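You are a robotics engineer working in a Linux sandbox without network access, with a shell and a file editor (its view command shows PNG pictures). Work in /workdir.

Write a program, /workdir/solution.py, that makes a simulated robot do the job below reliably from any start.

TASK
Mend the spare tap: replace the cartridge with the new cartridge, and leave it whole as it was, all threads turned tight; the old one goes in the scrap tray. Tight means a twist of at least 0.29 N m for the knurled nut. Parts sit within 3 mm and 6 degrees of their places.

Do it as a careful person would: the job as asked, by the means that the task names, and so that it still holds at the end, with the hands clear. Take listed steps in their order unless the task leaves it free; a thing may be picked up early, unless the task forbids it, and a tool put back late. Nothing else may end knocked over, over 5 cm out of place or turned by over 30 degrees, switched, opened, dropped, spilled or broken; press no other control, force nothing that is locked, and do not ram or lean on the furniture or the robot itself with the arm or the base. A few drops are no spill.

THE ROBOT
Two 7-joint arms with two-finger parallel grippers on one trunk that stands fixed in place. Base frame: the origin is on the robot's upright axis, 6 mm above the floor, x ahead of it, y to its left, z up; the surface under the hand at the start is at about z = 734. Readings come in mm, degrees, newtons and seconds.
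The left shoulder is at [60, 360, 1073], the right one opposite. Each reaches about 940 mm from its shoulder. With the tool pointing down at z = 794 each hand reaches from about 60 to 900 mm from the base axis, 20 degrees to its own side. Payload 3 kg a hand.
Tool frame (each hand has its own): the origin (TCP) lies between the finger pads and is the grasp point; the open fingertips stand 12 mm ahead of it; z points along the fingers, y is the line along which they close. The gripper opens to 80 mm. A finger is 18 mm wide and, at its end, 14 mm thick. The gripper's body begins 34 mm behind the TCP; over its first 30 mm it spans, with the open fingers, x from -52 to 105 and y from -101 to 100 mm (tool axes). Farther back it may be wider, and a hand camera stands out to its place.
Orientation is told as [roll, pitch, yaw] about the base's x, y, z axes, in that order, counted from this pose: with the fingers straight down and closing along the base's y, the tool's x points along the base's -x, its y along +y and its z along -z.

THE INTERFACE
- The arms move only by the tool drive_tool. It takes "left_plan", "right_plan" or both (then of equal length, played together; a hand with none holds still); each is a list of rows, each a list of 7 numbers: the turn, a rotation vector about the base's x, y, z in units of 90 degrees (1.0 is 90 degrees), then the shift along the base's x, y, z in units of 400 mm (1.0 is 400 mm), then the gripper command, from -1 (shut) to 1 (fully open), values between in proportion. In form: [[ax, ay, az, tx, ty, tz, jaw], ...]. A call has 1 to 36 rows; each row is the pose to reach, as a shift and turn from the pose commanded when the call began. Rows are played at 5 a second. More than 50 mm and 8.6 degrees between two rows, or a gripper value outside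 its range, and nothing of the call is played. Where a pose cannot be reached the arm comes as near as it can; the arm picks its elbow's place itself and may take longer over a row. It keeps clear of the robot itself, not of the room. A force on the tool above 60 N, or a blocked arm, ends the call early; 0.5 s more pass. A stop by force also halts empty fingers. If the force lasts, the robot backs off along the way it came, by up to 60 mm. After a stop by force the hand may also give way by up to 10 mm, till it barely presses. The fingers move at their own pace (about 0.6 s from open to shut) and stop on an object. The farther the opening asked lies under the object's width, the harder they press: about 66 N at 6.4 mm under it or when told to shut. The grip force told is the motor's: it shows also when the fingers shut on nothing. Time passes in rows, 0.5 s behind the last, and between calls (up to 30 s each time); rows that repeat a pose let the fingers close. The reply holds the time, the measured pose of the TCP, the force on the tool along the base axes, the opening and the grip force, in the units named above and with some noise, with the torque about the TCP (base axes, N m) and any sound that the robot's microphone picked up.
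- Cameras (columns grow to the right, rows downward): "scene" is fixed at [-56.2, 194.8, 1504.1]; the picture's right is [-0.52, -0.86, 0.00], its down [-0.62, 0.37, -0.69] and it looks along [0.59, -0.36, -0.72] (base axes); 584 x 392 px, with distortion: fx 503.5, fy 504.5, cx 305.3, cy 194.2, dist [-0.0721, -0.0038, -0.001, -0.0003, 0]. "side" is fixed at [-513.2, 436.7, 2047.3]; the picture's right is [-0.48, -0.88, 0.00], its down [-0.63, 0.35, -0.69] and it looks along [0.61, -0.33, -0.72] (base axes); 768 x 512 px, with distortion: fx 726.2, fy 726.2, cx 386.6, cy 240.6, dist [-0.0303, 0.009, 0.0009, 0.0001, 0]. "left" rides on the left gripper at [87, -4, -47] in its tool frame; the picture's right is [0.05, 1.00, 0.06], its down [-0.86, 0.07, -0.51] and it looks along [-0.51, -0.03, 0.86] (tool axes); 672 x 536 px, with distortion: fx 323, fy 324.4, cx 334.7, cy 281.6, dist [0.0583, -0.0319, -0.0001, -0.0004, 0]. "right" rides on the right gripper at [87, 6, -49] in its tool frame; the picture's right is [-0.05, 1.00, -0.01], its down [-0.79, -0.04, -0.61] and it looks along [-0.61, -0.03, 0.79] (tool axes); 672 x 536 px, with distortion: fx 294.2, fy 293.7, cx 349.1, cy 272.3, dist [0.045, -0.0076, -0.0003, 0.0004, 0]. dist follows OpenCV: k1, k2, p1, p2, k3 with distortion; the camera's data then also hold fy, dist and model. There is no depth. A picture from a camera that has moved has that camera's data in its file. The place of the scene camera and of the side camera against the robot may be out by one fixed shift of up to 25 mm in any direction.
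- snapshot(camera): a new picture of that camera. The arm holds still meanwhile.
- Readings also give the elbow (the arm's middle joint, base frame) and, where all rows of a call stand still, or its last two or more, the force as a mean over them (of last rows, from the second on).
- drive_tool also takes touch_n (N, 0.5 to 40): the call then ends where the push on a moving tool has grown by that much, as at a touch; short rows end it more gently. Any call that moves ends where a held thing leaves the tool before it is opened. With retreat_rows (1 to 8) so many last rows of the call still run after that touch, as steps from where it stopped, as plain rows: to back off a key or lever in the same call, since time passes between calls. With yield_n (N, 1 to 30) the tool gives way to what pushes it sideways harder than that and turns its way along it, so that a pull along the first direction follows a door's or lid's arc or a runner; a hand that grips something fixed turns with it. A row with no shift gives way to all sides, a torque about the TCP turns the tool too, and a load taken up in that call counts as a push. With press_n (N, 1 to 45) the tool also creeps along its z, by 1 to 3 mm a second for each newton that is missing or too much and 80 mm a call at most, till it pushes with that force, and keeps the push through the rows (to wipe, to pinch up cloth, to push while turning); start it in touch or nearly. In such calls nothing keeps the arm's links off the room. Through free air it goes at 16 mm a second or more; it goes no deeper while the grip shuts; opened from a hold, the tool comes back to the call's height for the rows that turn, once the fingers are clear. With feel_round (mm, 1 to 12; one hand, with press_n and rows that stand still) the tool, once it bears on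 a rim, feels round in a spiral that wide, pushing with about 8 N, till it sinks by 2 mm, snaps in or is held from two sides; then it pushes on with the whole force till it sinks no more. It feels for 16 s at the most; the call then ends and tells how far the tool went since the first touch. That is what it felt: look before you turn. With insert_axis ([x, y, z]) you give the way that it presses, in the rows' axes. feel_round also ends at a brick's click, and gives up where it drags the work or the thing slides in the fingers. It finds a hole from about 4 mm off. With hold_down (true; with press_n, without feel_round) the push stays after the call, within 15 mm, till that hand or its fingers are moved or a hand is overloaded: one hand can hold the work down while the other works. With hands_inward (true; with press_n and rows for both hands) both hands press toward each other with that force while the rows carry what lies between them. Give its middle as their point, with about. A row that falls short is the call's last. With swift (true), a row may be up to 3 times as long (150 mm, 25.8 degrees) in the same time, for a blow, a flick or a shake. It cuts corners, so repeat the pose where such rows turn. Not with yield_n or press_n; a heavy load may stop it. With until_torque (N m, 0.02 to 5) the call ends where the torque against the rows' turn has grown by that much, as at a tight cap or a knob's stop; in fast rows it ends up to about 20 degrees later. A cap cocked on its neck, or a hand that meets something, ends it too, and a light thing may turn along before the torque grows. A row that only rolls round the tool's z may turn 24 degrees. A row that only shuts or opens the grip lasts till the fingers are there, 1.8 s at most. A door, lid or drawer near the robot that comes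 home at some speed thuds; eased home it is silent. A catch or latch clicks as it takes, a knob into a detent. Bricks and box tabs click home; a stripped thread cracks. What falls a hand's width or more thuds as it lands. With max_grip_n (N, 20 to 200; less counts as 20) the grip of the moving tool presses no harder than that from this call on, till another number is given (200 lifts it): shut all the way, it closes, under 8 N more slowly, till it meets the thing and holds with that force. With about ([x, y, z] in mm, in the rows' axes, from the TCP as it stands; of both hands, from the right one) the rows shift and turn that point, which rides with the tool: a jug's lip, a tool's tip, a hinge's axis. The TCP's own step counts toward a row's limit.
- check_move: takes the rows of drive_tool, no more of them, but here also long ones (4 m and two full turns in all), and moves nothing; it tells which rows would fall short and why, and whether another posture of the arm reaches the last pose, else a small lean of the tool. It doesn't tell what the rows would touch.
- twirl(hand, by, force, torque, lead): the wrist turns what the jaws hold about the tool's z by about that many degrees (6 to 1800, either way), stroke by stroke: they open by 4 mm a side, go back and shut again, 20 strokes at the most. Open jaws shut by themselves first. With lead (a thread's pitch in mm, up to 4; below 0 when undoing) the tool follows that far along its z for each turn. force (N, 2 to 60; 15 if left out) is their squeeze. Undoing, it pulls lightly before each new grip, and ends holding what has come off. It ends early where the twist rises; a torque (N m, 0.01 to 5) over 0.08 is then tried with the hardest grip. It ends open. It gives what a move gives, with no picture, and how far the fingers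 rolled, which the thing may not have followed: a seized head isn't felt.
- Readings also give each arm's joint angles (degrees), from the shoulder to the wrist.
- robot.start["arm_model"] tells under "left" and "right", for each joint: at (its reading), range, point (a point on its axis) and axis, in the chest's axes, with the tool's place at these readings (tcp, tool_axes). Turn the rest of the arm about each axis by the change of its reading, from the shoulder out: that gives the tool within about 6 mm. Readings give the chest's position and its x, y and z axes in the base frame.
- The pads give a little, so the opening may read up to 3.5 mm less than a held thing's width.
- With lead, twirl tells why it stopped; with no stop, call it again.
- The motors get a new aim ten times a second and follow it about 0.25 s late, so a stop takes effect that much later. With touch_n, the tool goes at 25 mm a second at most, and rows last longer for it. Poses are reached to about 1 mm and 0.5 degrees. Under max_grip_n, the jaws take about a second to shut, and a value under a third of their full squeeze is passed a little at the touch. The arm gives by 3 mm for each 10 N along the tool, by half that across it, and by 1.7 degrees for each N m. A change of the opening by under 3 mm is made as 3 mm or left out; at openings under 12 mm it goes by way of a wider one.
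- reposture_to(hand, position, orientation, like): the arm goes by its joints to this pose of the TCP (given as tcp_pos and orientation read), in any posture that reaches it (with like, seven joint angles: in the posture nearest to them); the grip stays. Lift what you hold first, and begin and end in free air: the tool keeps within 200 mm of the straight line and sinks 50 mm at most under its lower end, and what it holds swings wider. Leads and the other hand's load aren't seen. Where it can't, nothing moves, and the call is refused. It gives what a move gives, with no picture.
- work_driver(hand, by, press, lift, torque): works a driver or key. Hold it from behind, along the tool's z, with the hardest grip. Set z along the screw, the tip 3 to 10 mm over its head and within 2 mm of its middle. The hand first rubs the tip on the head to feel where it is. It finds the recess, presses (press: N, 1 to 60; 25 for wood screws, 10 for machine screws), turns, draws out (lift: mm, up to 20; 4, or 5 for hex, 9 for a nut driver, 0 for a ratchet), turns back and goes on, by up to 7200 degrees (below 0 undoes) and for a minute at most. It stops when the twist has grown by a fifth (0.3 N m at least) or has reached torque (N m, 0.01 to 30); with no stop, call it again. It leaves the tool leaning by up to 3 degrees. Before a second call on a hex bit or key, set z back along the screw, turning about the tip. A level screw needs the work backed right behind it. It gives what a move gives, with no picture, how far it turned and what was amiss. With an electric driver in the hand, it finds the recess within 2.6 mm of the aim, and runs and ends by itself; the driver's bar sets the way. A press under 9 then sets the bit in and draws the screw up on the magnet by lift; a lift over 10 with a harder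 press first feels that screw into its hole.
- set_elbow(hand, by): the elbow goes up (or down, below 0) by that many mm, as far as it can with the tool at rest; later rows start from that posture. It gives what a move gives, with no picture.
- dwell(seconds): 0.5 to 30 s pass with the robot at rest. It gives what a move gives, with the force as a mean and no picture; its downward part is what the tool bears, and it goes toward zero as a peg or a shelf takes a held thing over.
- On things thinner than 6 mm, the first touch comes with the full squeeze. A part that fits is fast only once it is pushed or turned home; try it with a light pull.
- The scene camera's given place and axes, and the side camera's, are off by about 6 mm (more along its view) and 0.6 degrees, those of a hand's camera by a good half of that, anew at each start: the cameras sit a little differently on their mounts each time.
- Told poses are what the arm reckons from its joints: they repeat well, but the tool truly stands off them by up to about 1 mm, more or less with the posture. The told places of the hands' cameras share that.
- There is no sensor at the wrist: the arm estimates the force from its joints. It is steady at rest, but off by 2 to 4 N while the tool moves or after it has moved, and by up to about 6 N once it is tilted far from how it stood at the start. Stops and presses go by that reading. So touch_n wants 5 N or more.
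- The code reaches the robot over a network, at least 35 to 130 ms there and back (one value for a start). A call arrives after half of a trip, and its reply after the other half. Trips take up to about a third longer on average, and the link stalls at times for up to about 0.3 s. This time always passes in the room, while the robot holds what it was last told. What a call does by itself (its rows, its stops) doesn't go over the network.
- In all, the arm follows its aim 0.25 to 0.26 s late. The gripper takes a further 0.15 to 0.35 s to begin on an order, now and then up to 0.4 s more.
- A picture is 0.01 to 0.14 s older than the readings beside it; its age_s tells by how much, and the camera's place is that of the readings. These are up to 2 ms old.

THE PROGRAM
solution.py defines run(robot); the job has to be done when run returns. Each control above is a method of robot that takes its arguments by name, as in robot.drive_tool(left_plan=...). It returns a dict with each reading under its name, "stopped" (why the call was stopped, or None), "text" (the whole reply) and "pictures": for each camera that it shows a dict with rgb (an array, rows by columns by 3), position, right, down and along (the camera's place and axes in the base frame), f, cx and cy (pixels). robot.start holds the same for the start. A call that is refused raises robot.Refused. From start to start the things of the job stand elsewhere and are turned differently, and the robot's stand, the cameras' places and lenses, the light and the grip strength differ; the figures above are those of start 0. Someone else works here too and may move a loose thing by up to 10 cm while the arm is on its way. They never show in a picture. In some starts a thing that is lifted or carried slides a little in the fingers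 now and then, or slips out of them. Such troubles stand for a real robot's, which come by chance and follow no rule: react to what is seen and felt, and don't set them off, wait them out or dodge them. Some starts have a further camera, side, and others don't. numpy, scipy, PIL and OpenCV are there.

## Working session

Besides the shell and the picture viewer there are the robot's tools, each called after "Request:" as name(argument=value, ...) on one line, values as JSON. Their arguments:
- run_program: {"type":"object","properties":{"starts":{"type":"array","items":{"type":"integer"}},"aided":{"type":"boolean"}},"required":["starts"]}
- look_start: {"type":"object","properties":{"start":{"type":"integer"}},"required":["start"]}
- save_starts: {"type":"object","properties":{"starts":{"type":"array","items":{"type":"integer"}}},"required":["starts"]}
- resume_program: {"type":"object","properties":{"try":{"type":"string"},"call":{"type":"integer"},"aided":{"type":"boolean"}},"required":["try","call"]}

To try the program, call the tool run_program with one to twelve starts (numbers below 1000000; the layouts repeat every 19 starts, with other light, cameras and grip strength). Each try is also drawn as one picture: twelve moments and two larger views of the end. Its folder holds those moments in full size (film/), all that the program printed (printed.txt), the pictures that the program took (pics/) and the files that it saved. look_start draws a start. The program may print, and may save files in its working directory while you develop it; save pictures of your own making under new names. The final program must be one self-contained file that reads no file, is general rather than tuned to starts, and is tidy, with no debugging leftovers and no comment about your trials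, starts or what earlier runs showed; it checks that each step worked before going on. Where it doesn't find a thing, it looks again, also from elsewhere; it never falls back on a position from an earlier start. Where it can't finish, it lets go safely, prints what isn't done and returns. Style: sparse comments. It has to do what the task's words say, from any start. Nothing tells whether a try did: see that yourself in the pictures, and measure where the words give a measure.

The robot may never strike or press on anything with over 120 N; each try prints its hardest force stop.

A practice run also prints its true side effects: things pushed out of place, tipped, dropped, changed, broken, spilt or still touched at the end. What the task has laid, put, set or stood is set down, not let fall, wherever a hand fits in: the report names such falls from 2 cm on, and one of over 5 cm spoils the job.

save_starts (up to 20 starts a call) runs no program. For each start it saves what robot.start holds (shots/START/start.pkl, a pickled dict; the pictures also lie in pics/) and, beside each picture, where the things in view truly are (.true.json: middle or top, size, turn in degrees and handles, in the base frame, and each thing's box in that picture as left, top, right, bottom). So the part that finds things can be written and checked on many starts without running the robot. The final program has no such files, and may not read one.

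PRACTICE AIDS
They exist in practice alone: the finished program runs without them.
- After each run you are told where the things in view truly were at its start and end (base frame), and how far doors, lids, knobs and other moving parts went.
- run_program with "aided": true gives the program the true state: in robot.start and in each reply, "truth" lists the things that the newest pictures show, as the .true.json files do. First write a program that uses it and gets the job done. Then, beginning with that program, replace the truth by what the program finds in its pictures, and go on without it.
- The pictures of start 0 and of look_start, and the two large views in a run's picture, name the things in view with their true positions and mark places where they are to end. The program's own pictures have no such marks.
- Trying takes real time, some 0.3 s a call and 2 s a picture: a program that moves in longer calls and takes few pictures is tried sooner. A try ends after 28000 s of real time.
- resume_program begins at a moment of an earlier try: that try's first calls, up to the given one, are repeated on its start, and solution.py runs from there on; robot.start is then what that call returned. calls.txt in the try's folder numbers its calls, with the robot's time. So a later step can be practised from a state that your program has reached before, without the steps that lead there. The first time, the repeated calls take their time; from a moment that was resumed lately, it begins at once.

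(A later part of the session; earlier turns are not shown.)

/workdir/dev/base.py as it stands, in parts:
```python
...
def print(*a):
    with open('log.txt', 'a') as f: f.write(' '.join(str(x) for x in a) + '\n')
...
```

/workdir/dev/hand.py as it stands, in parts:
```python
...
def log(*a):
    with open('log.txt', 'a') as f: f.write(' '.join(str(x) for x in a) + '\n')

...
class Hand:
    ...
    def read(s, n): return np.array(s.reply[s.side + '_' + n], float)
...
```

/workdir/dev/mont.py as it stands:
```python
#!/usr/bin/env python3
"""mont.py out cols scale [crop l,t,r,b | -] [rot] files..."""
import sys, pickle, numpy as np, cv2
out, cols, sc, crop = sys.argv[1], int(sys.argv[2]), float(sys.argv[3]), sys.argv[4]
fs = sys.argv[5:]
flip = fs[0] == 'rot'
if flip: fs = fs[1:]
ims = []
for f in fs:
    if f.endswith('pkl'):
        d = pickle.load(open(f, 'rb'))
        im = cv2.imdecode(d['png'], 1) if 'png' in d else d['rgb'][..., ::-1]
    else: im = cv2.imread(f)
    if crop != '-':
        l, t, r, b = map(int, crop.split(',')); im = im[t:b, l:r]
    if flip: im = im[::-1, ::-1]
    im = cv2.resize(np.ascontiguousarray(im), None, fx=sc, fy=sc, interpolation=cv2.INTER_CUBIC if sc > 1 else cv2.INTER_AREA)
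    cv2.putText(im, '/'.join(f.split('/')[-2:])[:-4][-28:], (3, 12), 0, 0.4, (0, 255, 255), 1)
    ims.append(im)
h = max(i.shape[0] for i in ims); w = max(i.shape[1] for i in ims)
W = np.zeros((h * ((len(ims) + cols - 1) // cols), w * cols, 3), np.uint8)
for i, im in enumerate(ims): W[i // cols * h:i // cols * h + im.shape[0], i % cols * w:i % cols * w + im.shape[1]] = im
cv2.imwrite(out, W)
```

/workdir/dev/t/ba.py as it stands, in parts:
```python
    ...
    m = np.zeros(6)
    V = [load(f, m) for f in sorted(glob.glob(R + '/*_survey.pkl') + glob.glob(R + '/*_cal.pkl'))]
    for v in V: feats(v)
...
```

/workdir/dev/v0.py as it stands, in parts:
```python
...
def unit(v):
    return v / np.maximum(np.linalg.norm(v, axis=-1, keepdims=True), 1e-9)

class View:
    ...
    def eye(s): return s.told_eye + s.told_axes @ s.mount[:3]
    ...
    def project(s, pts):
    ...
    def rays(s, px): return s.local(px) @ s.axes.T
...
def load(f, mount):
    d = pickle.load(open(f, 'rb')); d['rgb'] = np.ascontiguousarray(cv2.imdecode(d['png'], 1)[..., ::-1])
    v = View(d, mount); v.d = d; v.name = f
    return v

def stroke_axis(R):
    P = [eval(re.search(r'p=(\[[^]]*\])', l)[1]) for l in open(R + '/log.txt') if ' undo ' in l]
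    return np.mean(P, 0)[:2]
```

View /workdir/my/m1.png

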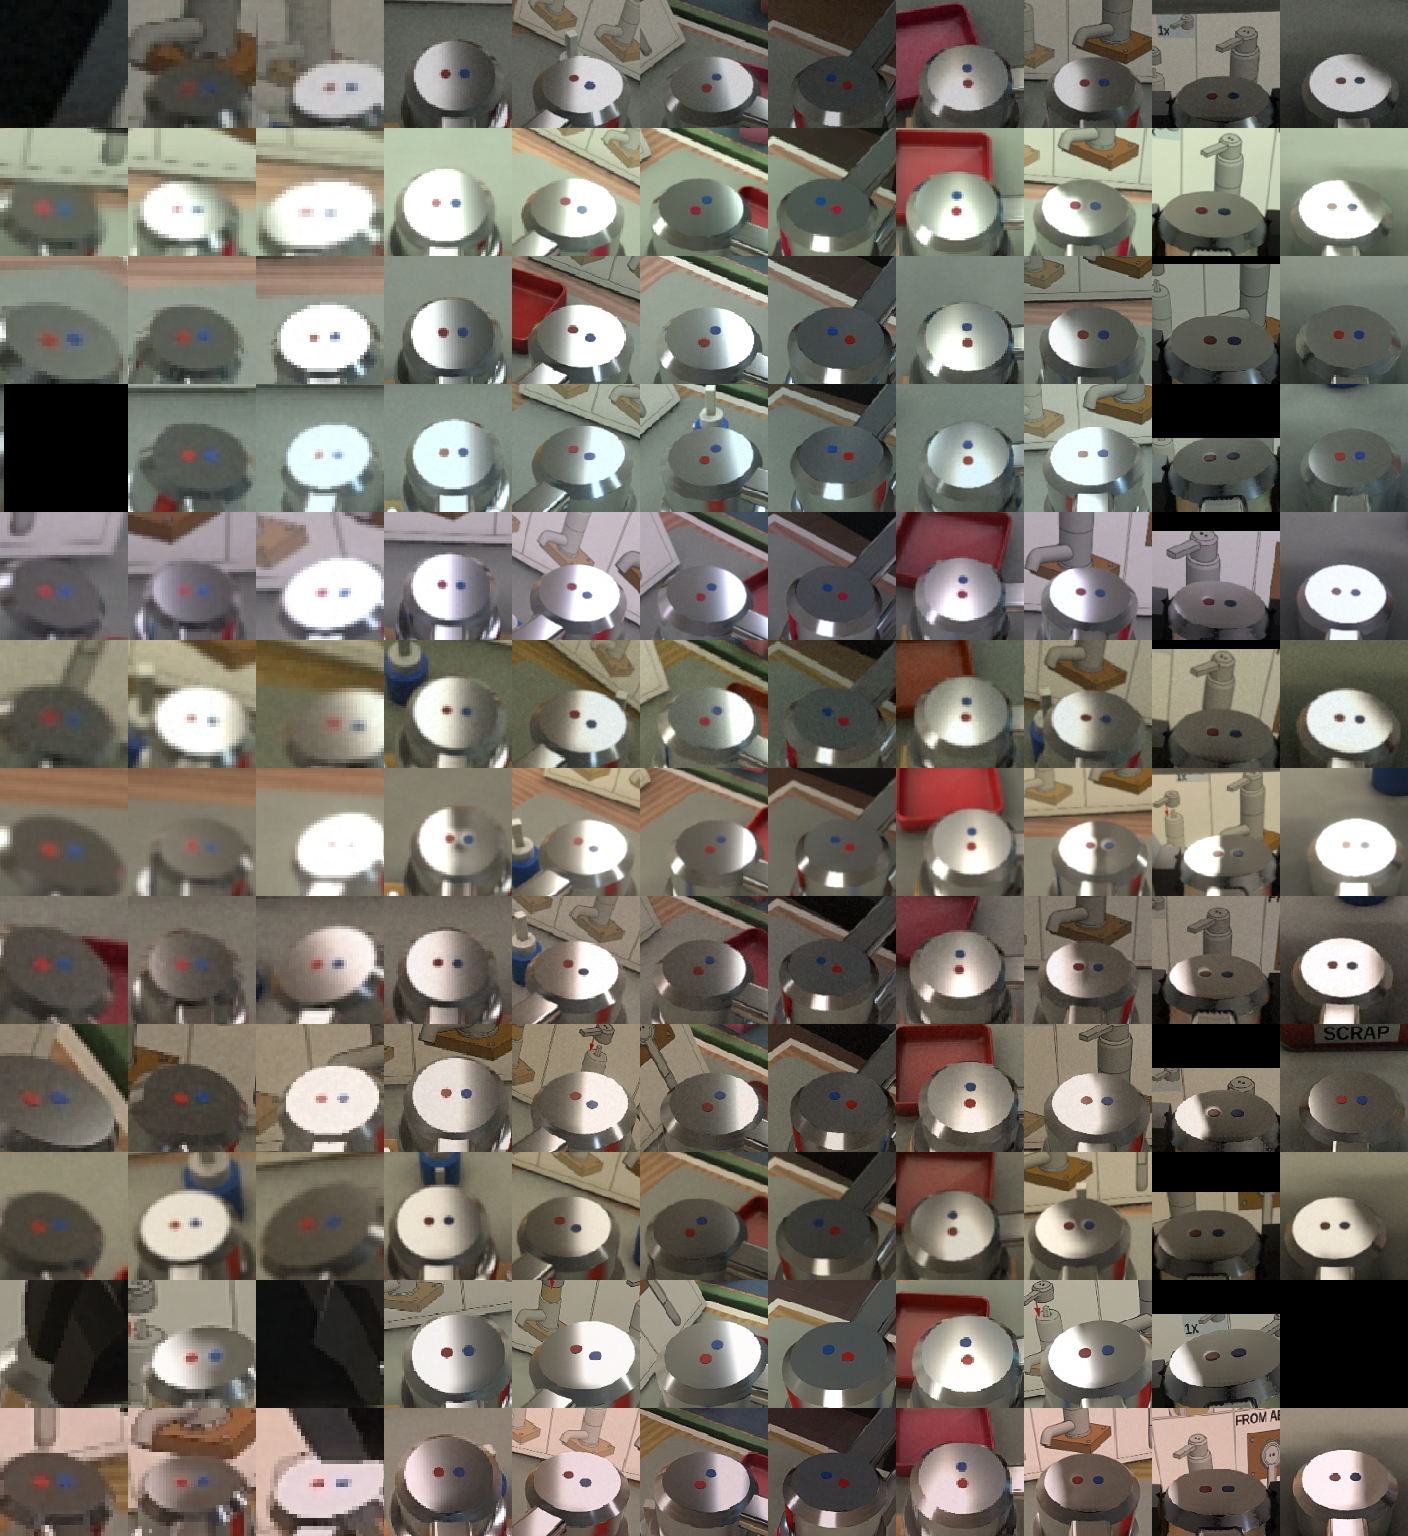

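```bash
cd /workdir && cat >> dev/v0.py <<'EOF'

def heading(deg):
    a = np.radians(deg)
    return np.stack([np.cos(a), np.sin(a), 0 * a], -1)

def edges(v):
    if not hasattr(v, '_e'):
        im = cv2.GaussianBlur(v.rgb.astype(np.float32), (0, 0), 0.7)
        gx, gy = cv2.Scharr(im, -1, 1, 0), cv2.Scharr(im, -1, 0, 1)
        en = (gx * gx + gy * gy).sum(2)
        norm = cv2.dilate(en, np.ones((5, 5))) + 5 * np.percentile(en, 35)
        v._e = (np.dstack([(gx * gx - gy * gy).sum(2), (2 * gx * gy).sum(2)]) / norm[..., None]).astype(np.float32)
    return v._e

def sample(im, px):
    px = px.astype(np.float32)
    return cv2.remap(im, px[..., 0], px[..., 1], cv2.INTER_LINEAR)

def escore(v, P, T):
    a = v.project(P); t = unit(v.project(P + 0.1 * T) - a)
    e = sample(edges(v), a)
    return e[..., 0] * (t[..., 1] ** 2 - t[..., 0] ** 2) - 2 * e[..., 1] * t[..., 0] * t[..., 1]

def circle(c, r, n=60):
    a = np.arange(n) * 360.0 / n
    return np.asarray(c, float) + r * heading(a), heading(a + 90)

def logpos(R, tag):
    return [np.array(eval(re.search(r'p=(\[[^]]*\])', l)[1])) for l in open(R + '/log.txt') if f' {tag} ' in l]
EOF
cat > dev/t/cal.py <<'EOF'
import sys; sys.path.insert(0,'dev')
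from v0 import *
from scipy.optimize import minimize
def model(s, yaw, rt=16.6, rd=2.0, sp=3.7):
    parts = [circle([0,0,0], rt*s, 80), circle(sp*s*heading(yaw+90), rd*s, 20), circle(-sp*s*heading(yaw+90), rd*s, 20)]
    return np.vstack([p[0] for p in parts]), np.vstack([p[1] for p in parts])
for R in sorted(glob.glob('runs/012_start*')+glob.glob('runs/011_start[23]')):
    m=np.zeros(6)
    V=[load(f,m) for f in sorted(glob.glob(R+'/*_cal.pkl')+glob.glob(R+'/*handle_ref.pkl'))]
    t=V[0].d['truth']['mixer handle']; s=t['size'][1]/107; yaw=t['yaw']+90
    p=np.r_[t['centre'][:2],t['foot_top_z'][1]]+33*s*heading(yaw)
    obs=[];inf=[]
    for v in V:
        P,T=model(s,yaw)
        g=np.array([(x,y,0) for x in np.arange(-14,14,.5) for y in np.arange(-14,14,.5)])
        sc=escore(v,(p+g)[:,None]+P,T).mean(1); c=p+g[sc.argmax()]
        def f(x):
            P,T=model(s,yaw,*x[2:]); return -escore(v,(c+np.r_[x[:2],0]+P)[None],T).mean()
        x0=np.array([0,0,16.6,2,3.7])
        r=minimize(f,x0,method='Nelder-Mead',options=dict(initial_simplex=np.vstack([x0,x0+.4*np.eye(5)])))
        obs.append(v.project(c+np.r_[r.x[:2],0])); inf.append(np.r_[-r.fun,r.x[2:]])
    inf=np.array(inf)
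    zt=logpos(R,'touchtop')[0][2]
    def res(x):
        m[:]=x[:6]
        return np.concatenate([v.project(np.r_[x[6:8],p[2]])-o for v,o in zip(V,obs)]+[x[:3]/3*.4,x[3:6]/.25*.4])
    r=least_squares(res,np.r_[np.zeros(6),p[:2]])
    ax=stroke_axis(R) if ' undo ' in open(R+'/log.txt').read() else p[:2]
    print(R[5:], 'sc',inf[:,0].round(2), (np.median(inf[:,1:],0)).round(2),'rms',r.fun[:-6].std().round(2),r.x[:6].round(2),'ax err',(r.x[6:]-ax).round(2),'touch',round(zt-p[2],1))
    pickle.dump((r.x[:6],r.x[6:8],p[2],s,yaw),open(R+'/cal.pk','wb'))
EOF
python3 dev/t/cal.py
```

```text
011_start2 sc [0.6  0.66 0.29 0.29 0.67 0.25 0.1 ] [16.34  1.81  3.52] rms 3.31 [-3.1  12.81  9.8   2.97  2.83  1.66] ax err [-0.02 -0.15] touch 5.1
011_start3 sc [0.71 0.57 0.27 0.53 0.74 0.27 0.14] [15.98  1.88  3.62] rms 4.79 [ 4.5  15.31 13.13  3.8  -3.51 -2.9 ] ax err [-0.16 -0.91] touch 5.9
012_start1 sc [0.6  0.3  0.26 0.27 0.67 0.17 0.11] [16.42  1.89  3.45] rms 8.5 [ 9.58 11.25 14.83  2.2  -2.87 -2.18] ax err [ 2.35 -1.66] touch 5.1
012_start10 sc [0.66 0.69 0.69 0.6  0.66 0.65 0.27] [15.74  1.9   3.72] rms 0.2 [-1.06  4.42 -3.09 -0.13  0.01  0.03] ax err [0.01 0.2 ] touch 5.4
012_start11 sc [0.61 0.72 0.68 0.59 0.63 0.63 0.23] [16.02  2.02  3.77] rms 0.13 [ 2.78  5.   -1.64 -0.07  0.05 -0.  ] ax err [-0.15  0.16] touch 5.8
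012_start12 sc [0.72 0.65 0.7  0.57 0.69 0.67 0.5 ] [16.35  2.08  3.83] rms 0.31 [ 2.45  1.32 -1.83 -0.12  0.19  0.09] ax err [-0.28  0.09] touch 6.0
012_start13 sc [0.65 0.65 0.62 0.57 0.69 0.66 0.16] [15.29  1.84  3.57] rms 1.53 [ 1.01 12.06  6.96  2.33  0.26 -0.07] ax err [-0.17  0.22] touch 5.9
012_start2 sc [0.61 0.31 0.29 0.29 0.68 0.26 0.12] [16.75  1.82  3.56] rms 2.59 [ 1.16 18.58 20.44  4.93  0.44 -0.18] ax err [-0.06 -0.29] touch 4.9
012_start4 sc [0.6  0.65 0.26 0.28 0.75 0.64 0.13] [15.88  1.76  3.53] rms 8.04 [-7.   20.05 24.06  7.36  5.31  4.55] ax err [0.44 0.78] touch 5.5
012_start5 sc [0.64 0.62 0.64 0.48 0.63 0.63 0.19] [15.74  1.93  3.76] rms 3.78 [ 6.34  3.32 -3.1   0.62 -3.04 -2.41] ax err [ 0.05 -1.24] touch 5.7
012_start6 sc [0.68 0.26 0.24 0.27 0.7  0.25 0.1 ] [16.66  1.97  3.56] rms 4.9 [-3.1  15.45 11.45  4.48  3.52  2.26] ax err [0.5  0.48] touch 4.1
012_start7 sc [0.73 0.66 0.63 0.58 0.7  0.52 0.3 ] [15.65  1.96  3.7 ] rms 0.23 [-2.12  2.45 -5.58  0.01 -0.18 -0.1 ] ax err [ 0.04 -0.14] touch 5.4
012_start8 sc [0.64 0.66 0.68 0.6  0.68 0.66 0.52] [16.39  2.15  3.87] rms 0.29 [ 2.47  3.1  -0.63 -0.12  0.34  0.18] ax err [ 0.39 -0.49] touch 5.3
012_start9 sc [0.57 0.67 0.23 0.28 0.65 0.28 0.13] [16.76  1.99  3.6 ] rms 1.48 [-0.51  7.15  5.47  2.18  0.49  0.42] ax err [0.21 0.03] touch 4.8
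```

```bash
cd /workdir && cat > dev/t/cal.py <<'EOF'
import sys; sys.path.insert(0,'dev')
from v0 import *
from scipy.optimize import minimize
def model(s, yaw, rd=2.0, sp=3.7, dz=0, rt=16.0):
    parts = [circle([0,0,0], rt*s, 80), circle(sp*s*heading(yaw+90)+[0,0,dz], rd*s, 20), circle(-sp*s*heading(yaw+90)+[0,0,dz], rd*s, 20)]
    return np.vstack([p[0] for p in parts]), np.vstack([p[1] for p in parts])
for R in sorted(glob.glob('runs/012_start*')+glob.glob('runs/011_start[23]')):
    m=np.zeros(6)
    V=[load(f,m) for f in sorted(glob.glob(R+'/*_cal.pkl')+glob.glob(R+'/*handle_ref.pkl'))]
    t=V[0].d['truth']['mixer handle']; s=t['size'][1]/107; yaw=t['yaw']+90
    p=np.r_[t['centre'][:2],t['foot_top_z'][1]]+33*s*heading(yaw)
    obs=[];inf=[];dep=[]
    for v in V:
        P,T=model(s,yaw)
        w=unit(p-v.eye); a=unit(np.cross(w,[0,0,1.])); b=np.cross(w,a)
        g=np.array([x*a+y*b+z*w for x in np.arange(-9,9,.5) for y in np.arange(-9,9,.4) for z in (-6,-3,0,3,6)])
        sc=escore(v,(p+g)[:,None]+P,T).mean(1); c=p+g[sc.argmax()]
        B=np.array([a,b,3*w])
        def f(x):
            P,T=model(s,yaw,*x[3:]); return -escore(v,(c+x[:3]@B+P)[None],T).mean()
        x0=np.array([0,0,0,2,3.7,0])
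        r=minimize(f,x0,method='Nelder-Mead',options=dict(initial_simplex=np.vstack([x0,x0+.3*np.eye(6)])))
        obs.append(v.project(c+r.x[:3]@B)); inf.append(np.r_[-r.fun,r.x[3:]]); dep.append(np.linalg.norm(c+r.x[:3]@B-v.eye))
    inf=np.array(inf)
    zt=logpos(R,'touchtop')[0][2]
    def res(x):
        m[:]=x[:6]
        return np.concatenate([v.project(np.r_[x[6:8],p[2]])-o for v,o in zip(V,obs)]+[x[:3]/3*.4,x[3:6]/.25*.4])
    r=least_squares(res,np.r_[np.zeros(6),p[:2]])
    ax=stroke_axis(R) if ' undo ' in open(R+'/log.txt').read() else p[:2]
    rt=[16*np.linalg.norm(np.r_[r.x[6:8],p[2]]-v.eye)/d for v,d in zip(V,dep)]
    print(R[5:], 'sc',inf[:,0].round(2), (np.median(inf[:,1:],0)).round(2),'rms',r.fun[:-6].std().round(2),r.x[:6].round(2),'ax err',(r.x[6:]-ax).round(2),'touch',round(zt-p[2],1),'rt',np.round([np.mean(rt),np.std(rt)],2), round(V[-1].d['opening']/s,1))
    pickle.dump((r.x[:6],r.x[6:8],p[2],s,yaw),open(R+'/cal.pk','wb'))
EOF
python3 dev/t/cal.py
```

```text
011_start2 sc [0.6  0.66 0.59 0.48 0.67 0.64 0.59] [1.94 3.76 0.06] rms 0.29 [  2.28   1.83 -11.1   -0.18   0.07   0.03] ax err [-0.28 -0.86] touch 5.1 rt [17.01  0.03] 40.3
011_start3 sc [0.71 0.57 0.63 0.53 0.74 0.61 0.6 ] [1.99 3.75 0.06] rms 0.24 [-3.24  5.59 -6.66  0.19 -0.05 -0.02] ax err [-0.14  0.14] touch 5.9 rt [16.99  0.03] 40.2
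012_start1 sc [0.61 0.66 0.62 0.5  0.68 0.57 0.31] [2.   3.74 0.04] rms 0.32 [ 2.62  5.95 -8.56  0.28  0.17  0.09] ax err [ 0.07 -0.23] touch 5.1 rt [16.62  0.27] 40.0
012_start10 sc [0.66 0.69 0.69 0.61 0.66 0.65 0.66] [1.96 3.76 0.19] rms 0.23 [-1.06  4.22 -3.56 -0.21  0.    0.02] ax err [0.01 0.22] touch 5.4 rt [16.79  0.12] 40.2
012_start11 sc [0.6  0.72 0.68 0.59 0.64 0.64 0.59] [2.03 3.76 0.13] rms 0.14 [ 2.81  4.86 -1.89 -0.12  0.03 -0.02] ax err [-0.16  0.15] touch 5.8 rt [16.79  0.05] 39.9
012_start12 sc [0.72 0.65 0.7  0.56 0.72 0.67 0.52] [1.98 3.73 0.13] rms 0.31 [ 2.45  1.2  -1.95 -0.18  0.19  0.09] ax err [-0.27  0.09] touch 6.0 rt [16.91  0.06] 40.0
012_start13 sc [0.66 0.66 0.62 0.58 0.69 0.67 0.61] [1.98 3.74 0.14] rms 0.3 [ 1.55  3.67 -7.46 -0.12 -0.1  -0.08] ax err [-0.27  0.19] touch 5.9 rt [16.88  0.07] 40.3
012_start2 sc [0.61 0.67 0.6  0.49 0.69 0.63 0.57] [1.95 3.78 0.18] rms 0.22 [  2.26   2.04 -10.6   -0.15   0.03  -0.  ] ax err [-0.31 -0.14] touch 4.9 rt [16.93  0.05] 40.3
012_start4 sc [0.6  0.65 0.66 0.53 0.75 0.64 0.54] [1.87 3.78 0.1 ] rms 0.17 [ 4.47  3.89 -8.04  0.07  0.12  0.04] ax err [ 0.34 -0.37] touch 5.5 rt [16.74  0.13] 40.1
012_start5 sc [0.65 0.62 0.64 0.48 0.64 0.64 0.58] [1.96 3.75 0.12] rms 0.24 [-0.03  1.09 -6.2  -0.17 -0.08 -0.06] ax err [-0.04 -0.06] touch 5.7 rt [16.85  0.08] 40.3
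012_start6 sc [0.68 0.63 0.61 0.52 0.71 0.63 0.57] [2.08 3.76 0.12] rms 0.26 [ 3.88  2.18 -9.74 -0.    0.04 -0.03] ax err [ 0.32 -0.37] touch 4.1 rt [16.89  0.04] 40.3
012_start7 sc [0.73 0.66 0.63 0.59 0.71 0.66 0.67] [2.02 3.78 0.13] rms 0.24 [-2.13  2.13 -6.03 -0.11 -0.17 -0.1 ] ax err [ 0.05 -0.13] touch 5.4 rt [16.88  0.07] 40.5
012_start8 sc [0.64 0.67 0.68 0.61 0.68 0.66 0.55] [2.1  3.76 0.14] rms 0.28 [ 2.46  2.97 -0.72 -0.19  0.36  0.18] ax err [ 0.4  -0.48] touch 5.3 rt [16.95  0.03] 40.3
012_start9 sc [0.58 0.67 0.63 0.53 0.66 0.6  0.56] [2.05 3.77 0.17] rms 0.31 [ 1.57  1.88 -8.12  0.08 -0.06 -0.07] ax err [ 0.08 -0.05] touch 4.8 rt [16.81  0.04] 40.6
```

```bash
cd /workdir && sed -i 's/rd=2.0, sp=3.7, dz=0, rt=16.0/rd=2.1, sp=3.96, dz=0, rt=16.87/; s/t\[.foot_top_z.\]\[1\]\]+33/t["foot_top_z"][1]-6.5*s]+33/; s/x0=np.array(\[0,0,0,2,3.7,0\])/x0=np.array([0,0,0,2.1,3.96,0])/; s/rt=\[16\*/rt=[16.87*/' dev/t/cal.py && python3 dev/t/cal.py | cut -c1-12,50-200 && cat > dev/t/scan.py <<'EOF'
import sys; sys.path.insert(0,'dev')
from v0 import *
rs=np.arange(3,34,.125); out=[]
def scan(names,hs,where):
    acc=np.zeros((len(hs),len(rs),2)); n=0
    for R in sorted(glob.glob('runs/012_start*')):
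        m,ax,top,s,yaw=pickle.load(open(R+'/cal.pk','rb')); z0=top-155.5*s
        for nm in names:
          for f in glob.glob(R+f'/*_{nm}.pkl'):
            v=load(f,m); a=np.arange(48)*7.5; H=heading(a); T=heading(a+90)
            front=(H@(v.eye-np.r_[ax,0]))>25
            for i,h in enumerate(hs):
                P=np.r_[ax,z0+h*s]+rs[:,None,None]*s*H
                e=escore(v,P,T); acc[i,:,0]+=e[:,front].mean(1); acc[i,:,1]+=e[:,~front].mean(1)
            n+=1
    return acc/n
hs=np.arange(165,0,-.25)
ims=[]
from scipy.ndimage import maximum_filter
for names in (['cal'],['dome_on','dome_ref','dome_back'],['nut_back'],['ring_on','ring_ref','ring_back'],['new_on','ring_held'],['empty','old_up']):
    A=scan(names,hs,None); S=A.mean(2)
    pk=np.argwhere((S==maximum_filter(S,(7,13)))&(S>0.17))
    print(names,[(float(rs[j]),float(hs[i]),A[i,j].round(2).tolist()) for i,j in pk])
EOF
python3 dev/t/scan.py
```

```text
011_start2 s] [2.06 3.93 0.12] rms 0.33 [ 2.66 -1.58 -5.44 -0.15  0.1   0.04] ax err [-0.21 -0.87] touch 11.8 rt [17.01  0.06] 40.3
011_start3 s] [2.1  3.96 0.14] rms 0.25 [-2.76  1.87 -1.42  0.17 -0.06 -0.02] ax err [-0.14  0.15] touch 12.3 rt [16.98  0.04] 40.2
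012_start1 s] [2.13 3.95 0.12] rms 0.23 [ 2.65  1.07 -5.83  0.01  0.17  0.09] ax err [ 0.05 -0.23] touch 11.6 rt [16.8   0.04] 40.0
012_start10 7] [2.06 3.96 0.14] rms 0.25 [-0.72  0.45  1.59 -0.17  0.    0.02] ax err [0.   0.21] touch 11.8 rt [16.8  0.1] 40.2
012_start11 9] [2.13 3.97 0.12] rms 0.15 [ 3.08  1.68  3.47 -0.09  0.03 -0.02] ax err [-0.14  0.17] touch 12.1 rt [16.8   0.05] 39.9
012_start12 2] [2.12 3.93 0.1 ] rms 0.31 [ 2.02 -2.1   3.14 -0.13  0.19  0.09] ax err [-0.31  0.09] touch 12.1 rt [16.9   0.05] 40.0
012_start13 1] [2.1  3.96 0.17] rms 0.31 [ 1.96  0.48 -2.34 -0.11 -0.1  -0.08] ax err [-0.26  0.19] touch 12.0 rt [16.87  0.08] 40.3
012_start2 s] [2.05 3.95 0.15] rms 0.23 [ 2.66 -1.42 -4.93 -0.13  0.04  0.01] ax err [-0.29 -0.15] touch 11.6 rt [16.93  0.06] 40.3
012_start4 s] [1.96 3.97 0.09] rms 0.16 [ 4.22 -0.08 -3.17  0.07  0.12  0.04] ax err [ 0.37 -0.38] touch 11.8 rt [16.76  0.11] 40.1
012_start5 s] [2.06 3.97 0.12] rms 0.25 [-0.06 -2.64 -0.96 -0.14 -0.08 -0.05] ax err [-0.04 -0.06] touch 12.1 rt [16.84  0.07] 40.3
012_start6 s] [2.19 3.95 0.1 ] rms 0.26 [ 3.87 -1.56 -4.07  0.01  0.05 -0.02] ax err [ 0.35 -0.35] touch 11.0 rt [16.9   0.04] 40.3
012_start7 s] [2.14 3.96 0.13] rms 0.26 [-2.27 -1.48 -0.63 -0.14 -0.16 -0.09] ax err [ 0.05 -0.13] touch 11.9 rt [16.91  0.06] 40.5
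012_start8 s] [2.22 3.94 0.11] rms 0.27 [ 1.81 -0.7   4.97 -0.16  0.34  0.17] ax err [ 0.4  -0.49] touch 12.2 rt [16.97  0.04] 40.3
012_start9 s] [2.18 3.95 0.13] rms 0.3 [ 1.45 -2.46 -2.85  0.09 -0.06 -0.06] ax err [ 0.09 -0.04] touch 11.7 rt [16.83  0.04] 40.6
['cal'] [(16.875, 155.5, [0.56, 0.54]), (20.875, 151.5, [0.28, 0.33]), (24.875, 126.5, [0.34, 0.11])]
['dome_on', 'dome_ref', 'dome_back'] [(4.25, 145.25, [0.23, 0.23]), (8.75, 128.5, [0.48, 0.41]), (24.75, 126.5, [0.35, 0.34]), (26.625, 122.25, [0.17, 0.2])]
['nut_back'] [(4.5, 145.25, [0.31, 0.3]), (16.625, 125.25, [0.18, 0.17]), (12.5, 119.75, [0.51, 0.43]), (22.5, 119.75, [0.42, 0.49]), (23.5, 118.5, [0.25, 0.48]), (11.25, 118.25, [0.43, 0.42]), (4.75, 117.5, [0.33, 0.15]), (23.5, 83.0, [0.61, 0.1]), (26.25, 80.75, [0.55, 0.14]), (22.25, 72.75, [0.35, 0.0]), (17.25, 70.5, [0.3, 0.08]), (19.375, 67.25, [0.32, 0.07])]
['ring_on', 'ring_ref', 'ring_back'] [(4.375, 145.5, [0.24, 0.3]), (14.875, 118.5, [0.18, 0.17]), (12.0, 117.75, [0.57, 0.31]), (4.625, 117.5, [0.21, 0.15]), (13.25, 116.25, [0.28, 0.2]), (17.25, 115.75, [0.26, 0.4]), (17.375, 106.5, [0.33, 0.07]), (18.625, 93.0, [0.21, 0.15]), (20.5, 93.0, [0.39, 0.13]), (19.0, 90.75, [0.21, 0.13]), (20.625, 81.25, [0.34, 0.11]), (26.375, 81.0, [0.54, 0.26])]
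['new_on', 'ring_held'] [(4.25, 145.5, [0.27, 0.16]), (4.625, 138.5, [0.06, 0.33]), (4.625, 122.75, [0.15, 0.2]), (11.875, 117.75, [0.32, 0.21]), (4.625, 117.0, [0.38, 0.27]), (14.875, 111.75, [0.23, 0.12]), (12.25, 111.5, [0.26, 0.1]), (12.125, 107.5, [0.53, 0.09]), (16.75, 107.5, [0.31, 0.27]), (17.375, 105.75, [0.24, 0.33]), (18.625, 93.25, [0.27, 0.17]), (20.625, 93.0, [0.37, 0.12]), (19.125, 90.0, [0.25, 0.16]), (20.625, 81.25, [0.35, 0.12]), (26.375, 80.75, [0.55, 0.29]), (4.625, 54.25, [0.23, 0.13])]
['empty', 'old_up'] [(18.5, 93.0, [0.48, 0.44]), (20.625, 93.0, [0.39, 0.34]), (20.0, 91.5, [0.32, 0.29]), (20.875, 87.5, [0.17, 0.21]), (21.125, 85.5, [0.21, 0.15]), (20.5, 81.0, [0.35, 0.09]), (26.375, 81.0, [0.54, 0.31]), (7.125, 63.5, [0.21, 0.17]), (4.625, 58.75, [0.3, 0.19]), (6.375, 56.75, [0.23, 0.12]), (3.375, 55.75, [0.34, 0.36])]
```

```bash
cd /workdir
R=runs/012_start8; python3 dev/mont.py my/m1.png 3 0.8 - rot $R/014_cal.pkl $R/018_cal.pkl $R/020_cal.pkl $R/*lost.pkl runs/012_start12/*new_near.pkl;  python3 dev/mont.py my/m2.png 3 2 220,130,480,400 rot runs/012_start12/*{new_got,new_near,empty,ring_up,handle_parked,old_up}.pkl
```

```text
(no output)
```

View /workdir/my/m1.png

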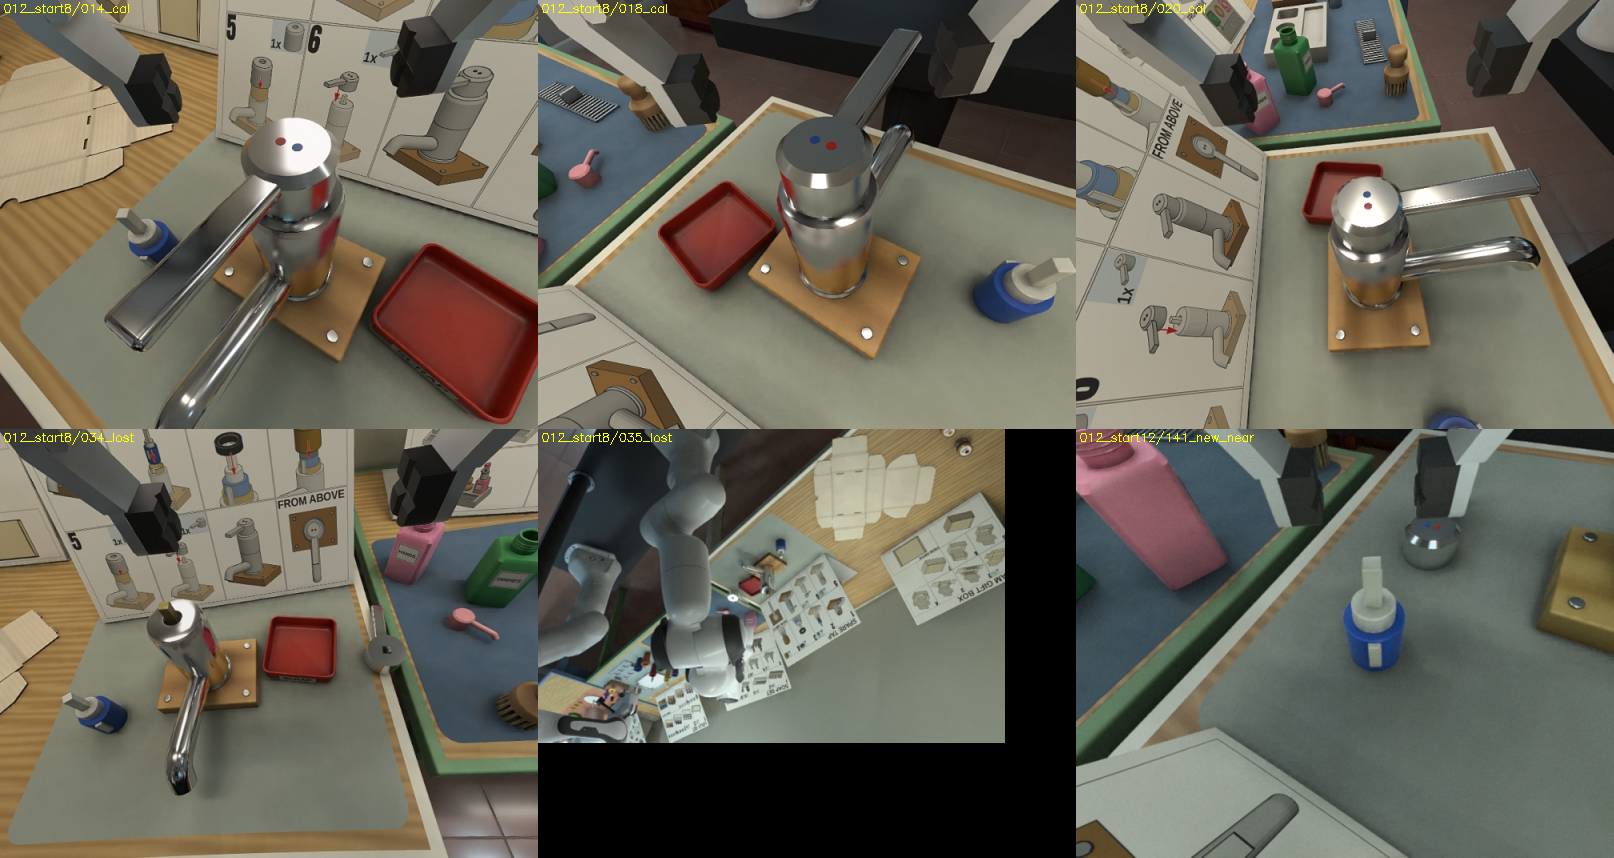

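View /workdir/my/m2.png

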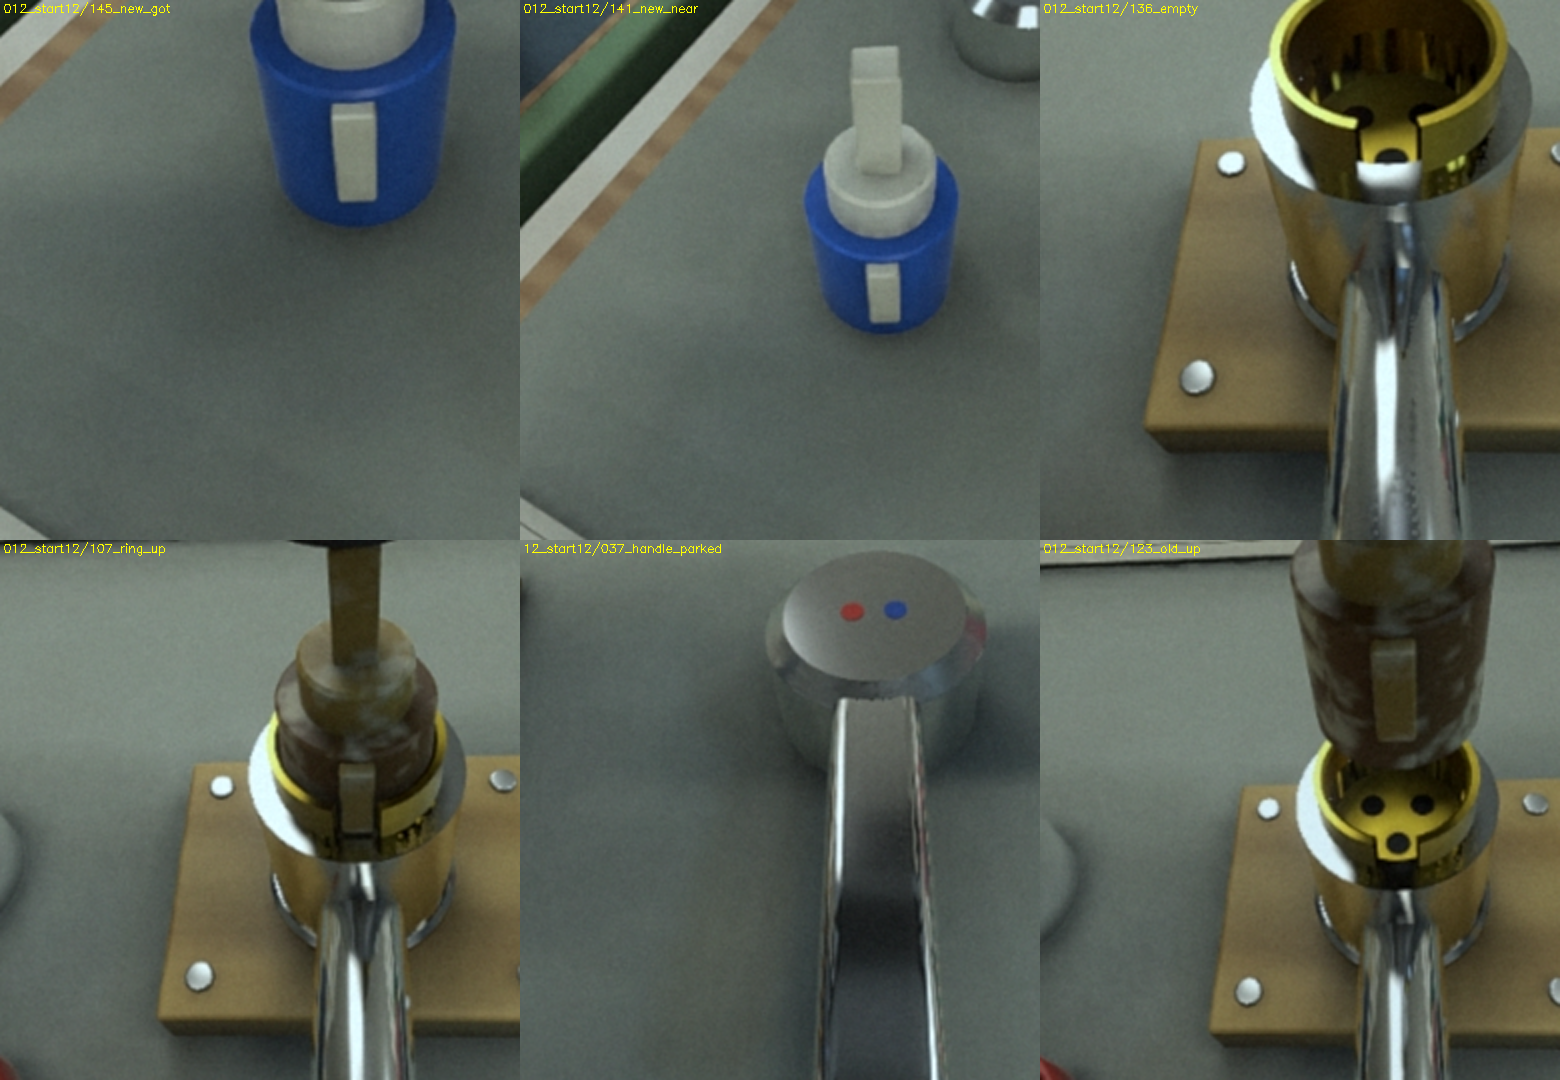

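```bash
cd /workdir && cat > dev/t/scan2.py <<'EOF'
import sys; sys.path.insert(0,'dev')
from v0 import *
from scipy.ndimage import maximum_filter
def scan(names,A,B,line,thr=.2,label=''):
    acc=np.zeros((len(A),len(B))); n=0
    a,b=np.meshgrid(A,B,indexing='ij')
    p0,p1=[np.stack(np.broadcast_arrays(*q),-1).reshape(-1,3).astype(float) for q in line(a,b)]
    P=p0[:,None]+np.linspace(0,1,12)[:,None]*(p1-p0)[:,None]; T=unit(p1-p0)[:,None]
    for R in sorted(glob.glob('runs/012_start*')):
        m,ax,top,s,yaw=pickle.load(open(R+'/cal.pk','rb')); z0=top-155*s
        Rz=Rot.from_euler('z',yaw,degrees=True).as_matrix()
        for nm in names:
          for f in glob.glob(R+f'/*_{nm}.pkl'):
            v=load(f,m); acc+=escore(v,np.r_[ax,z0]+s*P@Rz.T,T@Rz.T).mean(1).reshape(acc.shape); n+=1
    S=acc/n
    pk=np.argwhere((S==maximum_filter(S,7))&(S>thr*S.max()))
    pk=sorted(pk.tolist(),key=lambda ij:-S[ij[0],ij[1]])[:6]
    print(label,[(float(A[i]),float(B[j]),round(float(S[i,j]),2)) for i,j in pk])
r=lambda a,b,s=.25:np.arange(a,b,s)
scan(['cal','empty'],r(40,75),r(-3,20),lambda a,b:((-30,a,b),(30,a,b)),label='plate side')
scan(['cal','empty'],r(-65,-30),r(-3,20),lambda a,b:((a,-45,b),(a,45,b)),label='plate front')
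scan(['cal'],r(30,65),r(-3,20),lambda a,b:((a,-45,b),(a,45,b)),label='plate back')
scan(['cal'],r(-95,-75),r(148,168),lambda a,b:((a,-6,b),(a,6,b)),label='lever tip')
scan(['cal'],r(-12,12),r(138,158),lambda a,b:((-25,a,b),(-80,a,b+55*.176)),label='lever side')
scan(['cal'],r(138,158),r(5,18),lambda a,b:((-25,8,a),(-80,8,a+b)),label='lever slope')
scan(['new_on','ring_held'],r(-6,6,.125),r(-24,-16),lambda a,b:((b,a,85),(b,a,100)),label='rib side')
scan(['new_on','ring_held','ring_back'],r(-24,-15),r(75,108),lambda a,b:((a,-2.5,b),(a,2.5,b)),label='rib top')
scan(['cal'],r(-140,-100,.5),r(30,110,.5),lambda a,b:((a,-4,b),(a,4,b)),label='spout tip')
EOF
python3 dev/t/scan2.py; python3 - <<'EOF'
import json,glob
for n in range(19):
    T={}
    for f in glob.glob(f'/workdir/shots/{n}/pics/*.true.json'):
        d=json.load(open(f)); d=d if isinstance(d,list) else d.get('things',d)
        for t in d: T[t['name']]=t
    g=lambda k:(T[k]['centre'],T[k]['size'],T[k]['yaw']) if k in T else None
    print(n,g('mixer handle')[1][1] if g('mixer handle') else None,g('scrap tray'),g('spare tap leaflet'),g('new cartridge') and g('new cartridge')[::2])
EOF
```

```text
plate side [(59.0, 19.75, 0.65), (63.0, 6.5, 0.32), (64.25, 18.5, 0.24), (67.5, 4.25, 0.18)]
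plate front [(-44.0, 19.25, 0.35), (-46.0, 8.0, 0.13), (-40.25, -3.0, 0.1), (-47.0, 13.0, 0.09)]
plate back [(44.5, 19.5, 0.32), (47.5, 0.25, 0.15), (49.0, 10.75, 0.14), (50.0, 19.75, 0.11), (46.0, 9.75, 0.11), (41.0, -3.0, 0.1)]
lever tip [(-83.5, 161.75, 0.29), (-85.5, 160.75, 0.28), (-83.75, 167.25, 0.15), (-85.5, 164.5, 0.12), (-86.0, 166.5, 0.11)]
lever side [(6.0, 152.0, 0.4), (-6.5, 152.0, 0.37), (8.0, 150.25, 0.33), (6.25, 146.75, 0.32), (4.75, 148.75, 0.3), (5.0, 143.5, 0.28)]
lever slope [(152.25, 6.5, 0.35), (150.5, 14.0, 0.27), (155.0, 7.75, 0.25), (155.25, 5.0, 0.24), (138.0, 7.0, 0.1), (138.0, 5.0, 0.1)]
rib side [(3.375, -20.0, 0.73), (-3.5, -19.75, 0.68), (-4.875, -24.0, 0.51), (5.0, -24.0, 0.46)]
rib top [(-17.5, 105.0, 0.72), (-19.25, 81.5, 0.44), (-16.75, 98.5, 0.38), (-16.0, 97.25, 0.37), (-21.75, 107.0, 0.37), (-17.5, 99.75, 0.37)]
spout tip [(-128.0, 71.0, 0.19), (-136.5, 57.0, 0.15), (-122.0, 104.5, 0.1), (-128.5, 103.0, 0.09), (-132.0, 83.0, 0.09), (-125.5, 99.5, 0.09)]
0 107.0 ([496.0, -176.0, 746.0], [96.0, 96.0, 24.0], -88.0) ([698.0, 37.0, 867.0], [420.0, 193.0, 265.0], -65.0) ([444.0, 90.0, 773.0], 89.0)
1 107.0 None ([871.0, 9.0, 864.0], [420.0, 193.0, 265.0], -95.0) ([724.0, 85.0, 770.0], -28.0)
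2 110.0 ([536.0, -85.0, 744.0], [95.0, 95.0, 25.0], -84.0) ([798.0, 86.0, 865.0], [420.0, 193.0, 265.0], -105.0) ([627.0, 93.0, 771.0], 101.0)
3 106.0 ([543.0, -220.0, 742.0], [99.0, 99.0, 23.0], -90.0) ([746.0, -67.0, 863.0], [420.0, 193.0, 265.0], -95.0) ([363.0, -65.0, 768.0], 7.0)
4 104.0 ([502.0, -143.0, 751.0], [96.0, 96.0, 24.0], -86.0) ([810.0, 36.0, 871.0], [420.0, 193.0, 265.0], -88.0) ([545.0, 134.0, 776.0], 140.0)
5 106.0 ([475.0, -96.0, 746.0], [99.0, 99.0, 25.0], -99.0) ([679.0, 128.0, 866.0], [420.0, 193.0, 265.0], -82.0) ([503.0, 185.0, 772.0], -9.0)
6 113.0 ([492.0, -177.0, 755.0], [95.0, 95.0, 25.0], -82.0) ([658.0, 15.0, 875.0], [420.0, 193.0, 265.0], -82.0) ([348.0, 27.0, 783.0], -114.0)
7 107.0 ([471.0, -24.0, 756.0], [97.0, 97.0, 25.0], -92.0) ([718.0, 229.0, 876.0], [420.0, 193.0, 265.0], -80.0) ([577.0, 125.0, 782.0], -85.0)
8 114.0 ([600.0, -63.0, 758.0], [95.0, 95.0, 23.0], -104.0) ([806.0, 47.0, 879.0], [420.0, 193.0, 265.0], -88.0) ([533.0, 194.0, 787.0], -62.0)
9 113.0 ([564.0, -76.0, 749.0], [99.0, 99.0, 24.0], -86.0) None ([617.0, 56.0, 778.0], -154.0)
10 105.0 ([562.0, -46.0, 743.0], [94.0, 94.0, 23.0], -91.0) ([853.0, 109.0, 864.0], [420.0, 193.0, 265.0], -95.0) ([618.0, 300.0, 769.0], -148.0)
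11 104.0 ([605.0, 136.0, 743.0], [93.0, 93.0, 23.0], -166.0) None ([436.0, 76.0, 768.0], -134.0)
12 101.0 ([368.0, 64.0, 747.0], [93.0, 93.0, 25.0], -145.0) ([747.0, -56.0, 867.0], [420.0, 193.0, 265.0], -94.0) ([557.0, -199.0, 771.0], 114.0)
13 100.0 ([484.0, -85.0, 746.0], [96.0, 96.0, 23.0], -97.0) ([679.0, 142.0, 867.0], [420.0, 193.0, 265.0], -83.0) ([478.0, 142.0, 770.0], 151.0)
14 99.0 ([493.0, -172.0, 746.0], [98.0, 98.0, 24.0], -82.0) None ([574.0, 56.0, 770.0], -49.0)
15 105.0 ([493.0, -91.0, 744.0], [96.0, 96.0, 24.0], -102.0) None ([537.0, 101.0, 769.0], 77.0)
16 106.0 ([512.0, -29.0, 761.0], [97.0, 97.0, 24.0], -97.0) ([693.0, 237.0, 882.0], [420.0, 193.0, 265.0], -82.0) ([398.0, 258.0, 787.0], 142.0)
17 113.0 ([608.0, -187.0, 755.0], [93.0, 93.0, 23.0], -87.0) None ([572.0, 162.0, 783.0], -83.0)
18 100.0 ([491.0, -49.0, 748.0], [96.0, 96.0, 25.0], -78.0) ([678.0, 162.0, 868.0], [420.0, 193.0, 265.0], -90.0) ([433.0, 328.0, 771.0], 89.0)
```

```bash
cd /workdir
cat > dev/t/cloud.py <<'EOF'
import sys; sys.path.insert(0,'dev')
from v0 import *
from scipy.spatial import cKDTree
def feats(v):
    g = cv2.cvtColor(v.rgb, cv2.COLOR_RGB2GRAY)
    g = np.clip(g * (200.0 / np.percentile(g, 95)), 0, 255).astype(np.uint8)
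    k, d = cv2.SIFT_create(3000, contrastThreshold=0.012, enable_precise_upscale=True).detectAndCompute(g, None)
    v.px = np.array([p.pt for p in k]); v.des = d
ims=[]
for R in sorted(glob.glob('runs/012_start*')):
    m,ax,top,s,yaw=pickle.load(open(R+'/cal.pk','rb')); z0=top-155*s
    V = [load(f, m) for f in sorted(glob.glob(R + '/*_survey.pkl') + glob.glob(R + '/*_cal.pkl'))]
    for v in V: feats(v)
    C=[]
    for a, b in itertools.combinations(V, 2):
        mm = [x for x, y in cv2.BFMatcher().knnMatch(a.des, b.des, k=2) if x.distance < 0.85 * y.distance]
        if not mm: continue
        pa, pb = a.px[[x.queryIdx for x in mm]], b.px[[x.trainIdx for x in mm]]
        ra,rb=a.rays(pa),b.rays(pb)
        n = np.cross(ra, rb); ss = np.maximum((n * n).sum(-1), 1e-9); base = b.eye - a.eye
        ta = (np.cross(base, rb) * n).sum(-1) / ss; tb = (np.cross(base, ra) * n).sum(-1) / ss
        g=(n@base)/np.sqrt(ss)
        ok = (np.minimum(ta, tb) > 60) & (np.maximum(ta, tb) < 900) & (abs(g) < 0.004 * np.hypot(ta,tb)) & (np.linalg.norm(pa - pb, axis=1) > 3)&(ss>0.01)
        C.append((a.eye+ra*ta[:,None])[ok])
    C=np.vstack(C); 
    h=np.histogram(C[:,2],np.arange(650,820,3)); zz=h[1][h[0].argmax()]+1.5; zz=np.median(C[abs(C[:,2]-zz)<5,2])
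    C=np.unique(np.round(C/4)*4,axis=0)
    C=C[C[:,2]>z0+15]
    nb=cKDTree(C).query_ball_point(C,20,return_length=True); 
    X,Y=np.meshgrid(np.arange(900,150,-2.),np.arange(ax[1]+400,ax[1]-400,-2.)[:400],indexing='ij'); G=np.dstack([X,Y,0*X+z0])
    O=np.array([sample(v.rgb,v.project(G)) for v in V[:3]]).astype(float); O[O.sum(-1)==0]=np.nan
    im=np.nan_to_num(np.nanmedian(O,0)); im=np.clip(im*150/np.median(im),0,255).astype(np.uint8)[...,::-1].copy()
    for p,k in zip(C,nb):
        if k>=4: cv2.circle(im,(int((ax[1]+400-p[1])/2),int((900-p[0])/2)),1,tuple(map(int,cv2.applyColorMap(np.uint8([[np.clip(p[2]-z0,0,255)]]),cv2.COLORMAP_JET)[0,0])),-1)
    cv2.putText(im,R[9:],(3,12),0,.4,(0,255,255)); ims.append(im); print(R,round(zz-z0,1),len(C),(nb>=4).sum())
cv2.imwrite('my/m1.png',np.vstack([np.hstack(ims[i:i+4]) for i in (0,4,8)]))
EOF
python3 -W ignore dev/t/cloud.py
```

```text
runs/012_start1 1.3 959 735
runs/012_start10 0.1 1180 946
runs/012_start11 0.1 593 365
runs/012_start12 2.1 856 702
runs/012_start13 -0.8 1336 1150
runs/012_start2 2.6 1318 1078
runs/012_start4 -0.2 1239 1012
runs/012_start5 2.5 1209 951
runs/012_start6 1.6 929 753
runs/012_start7 0.9 1189 990
runs/012_start8 0.8 617 485
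runs/012_start9 -1.2 667 497
```

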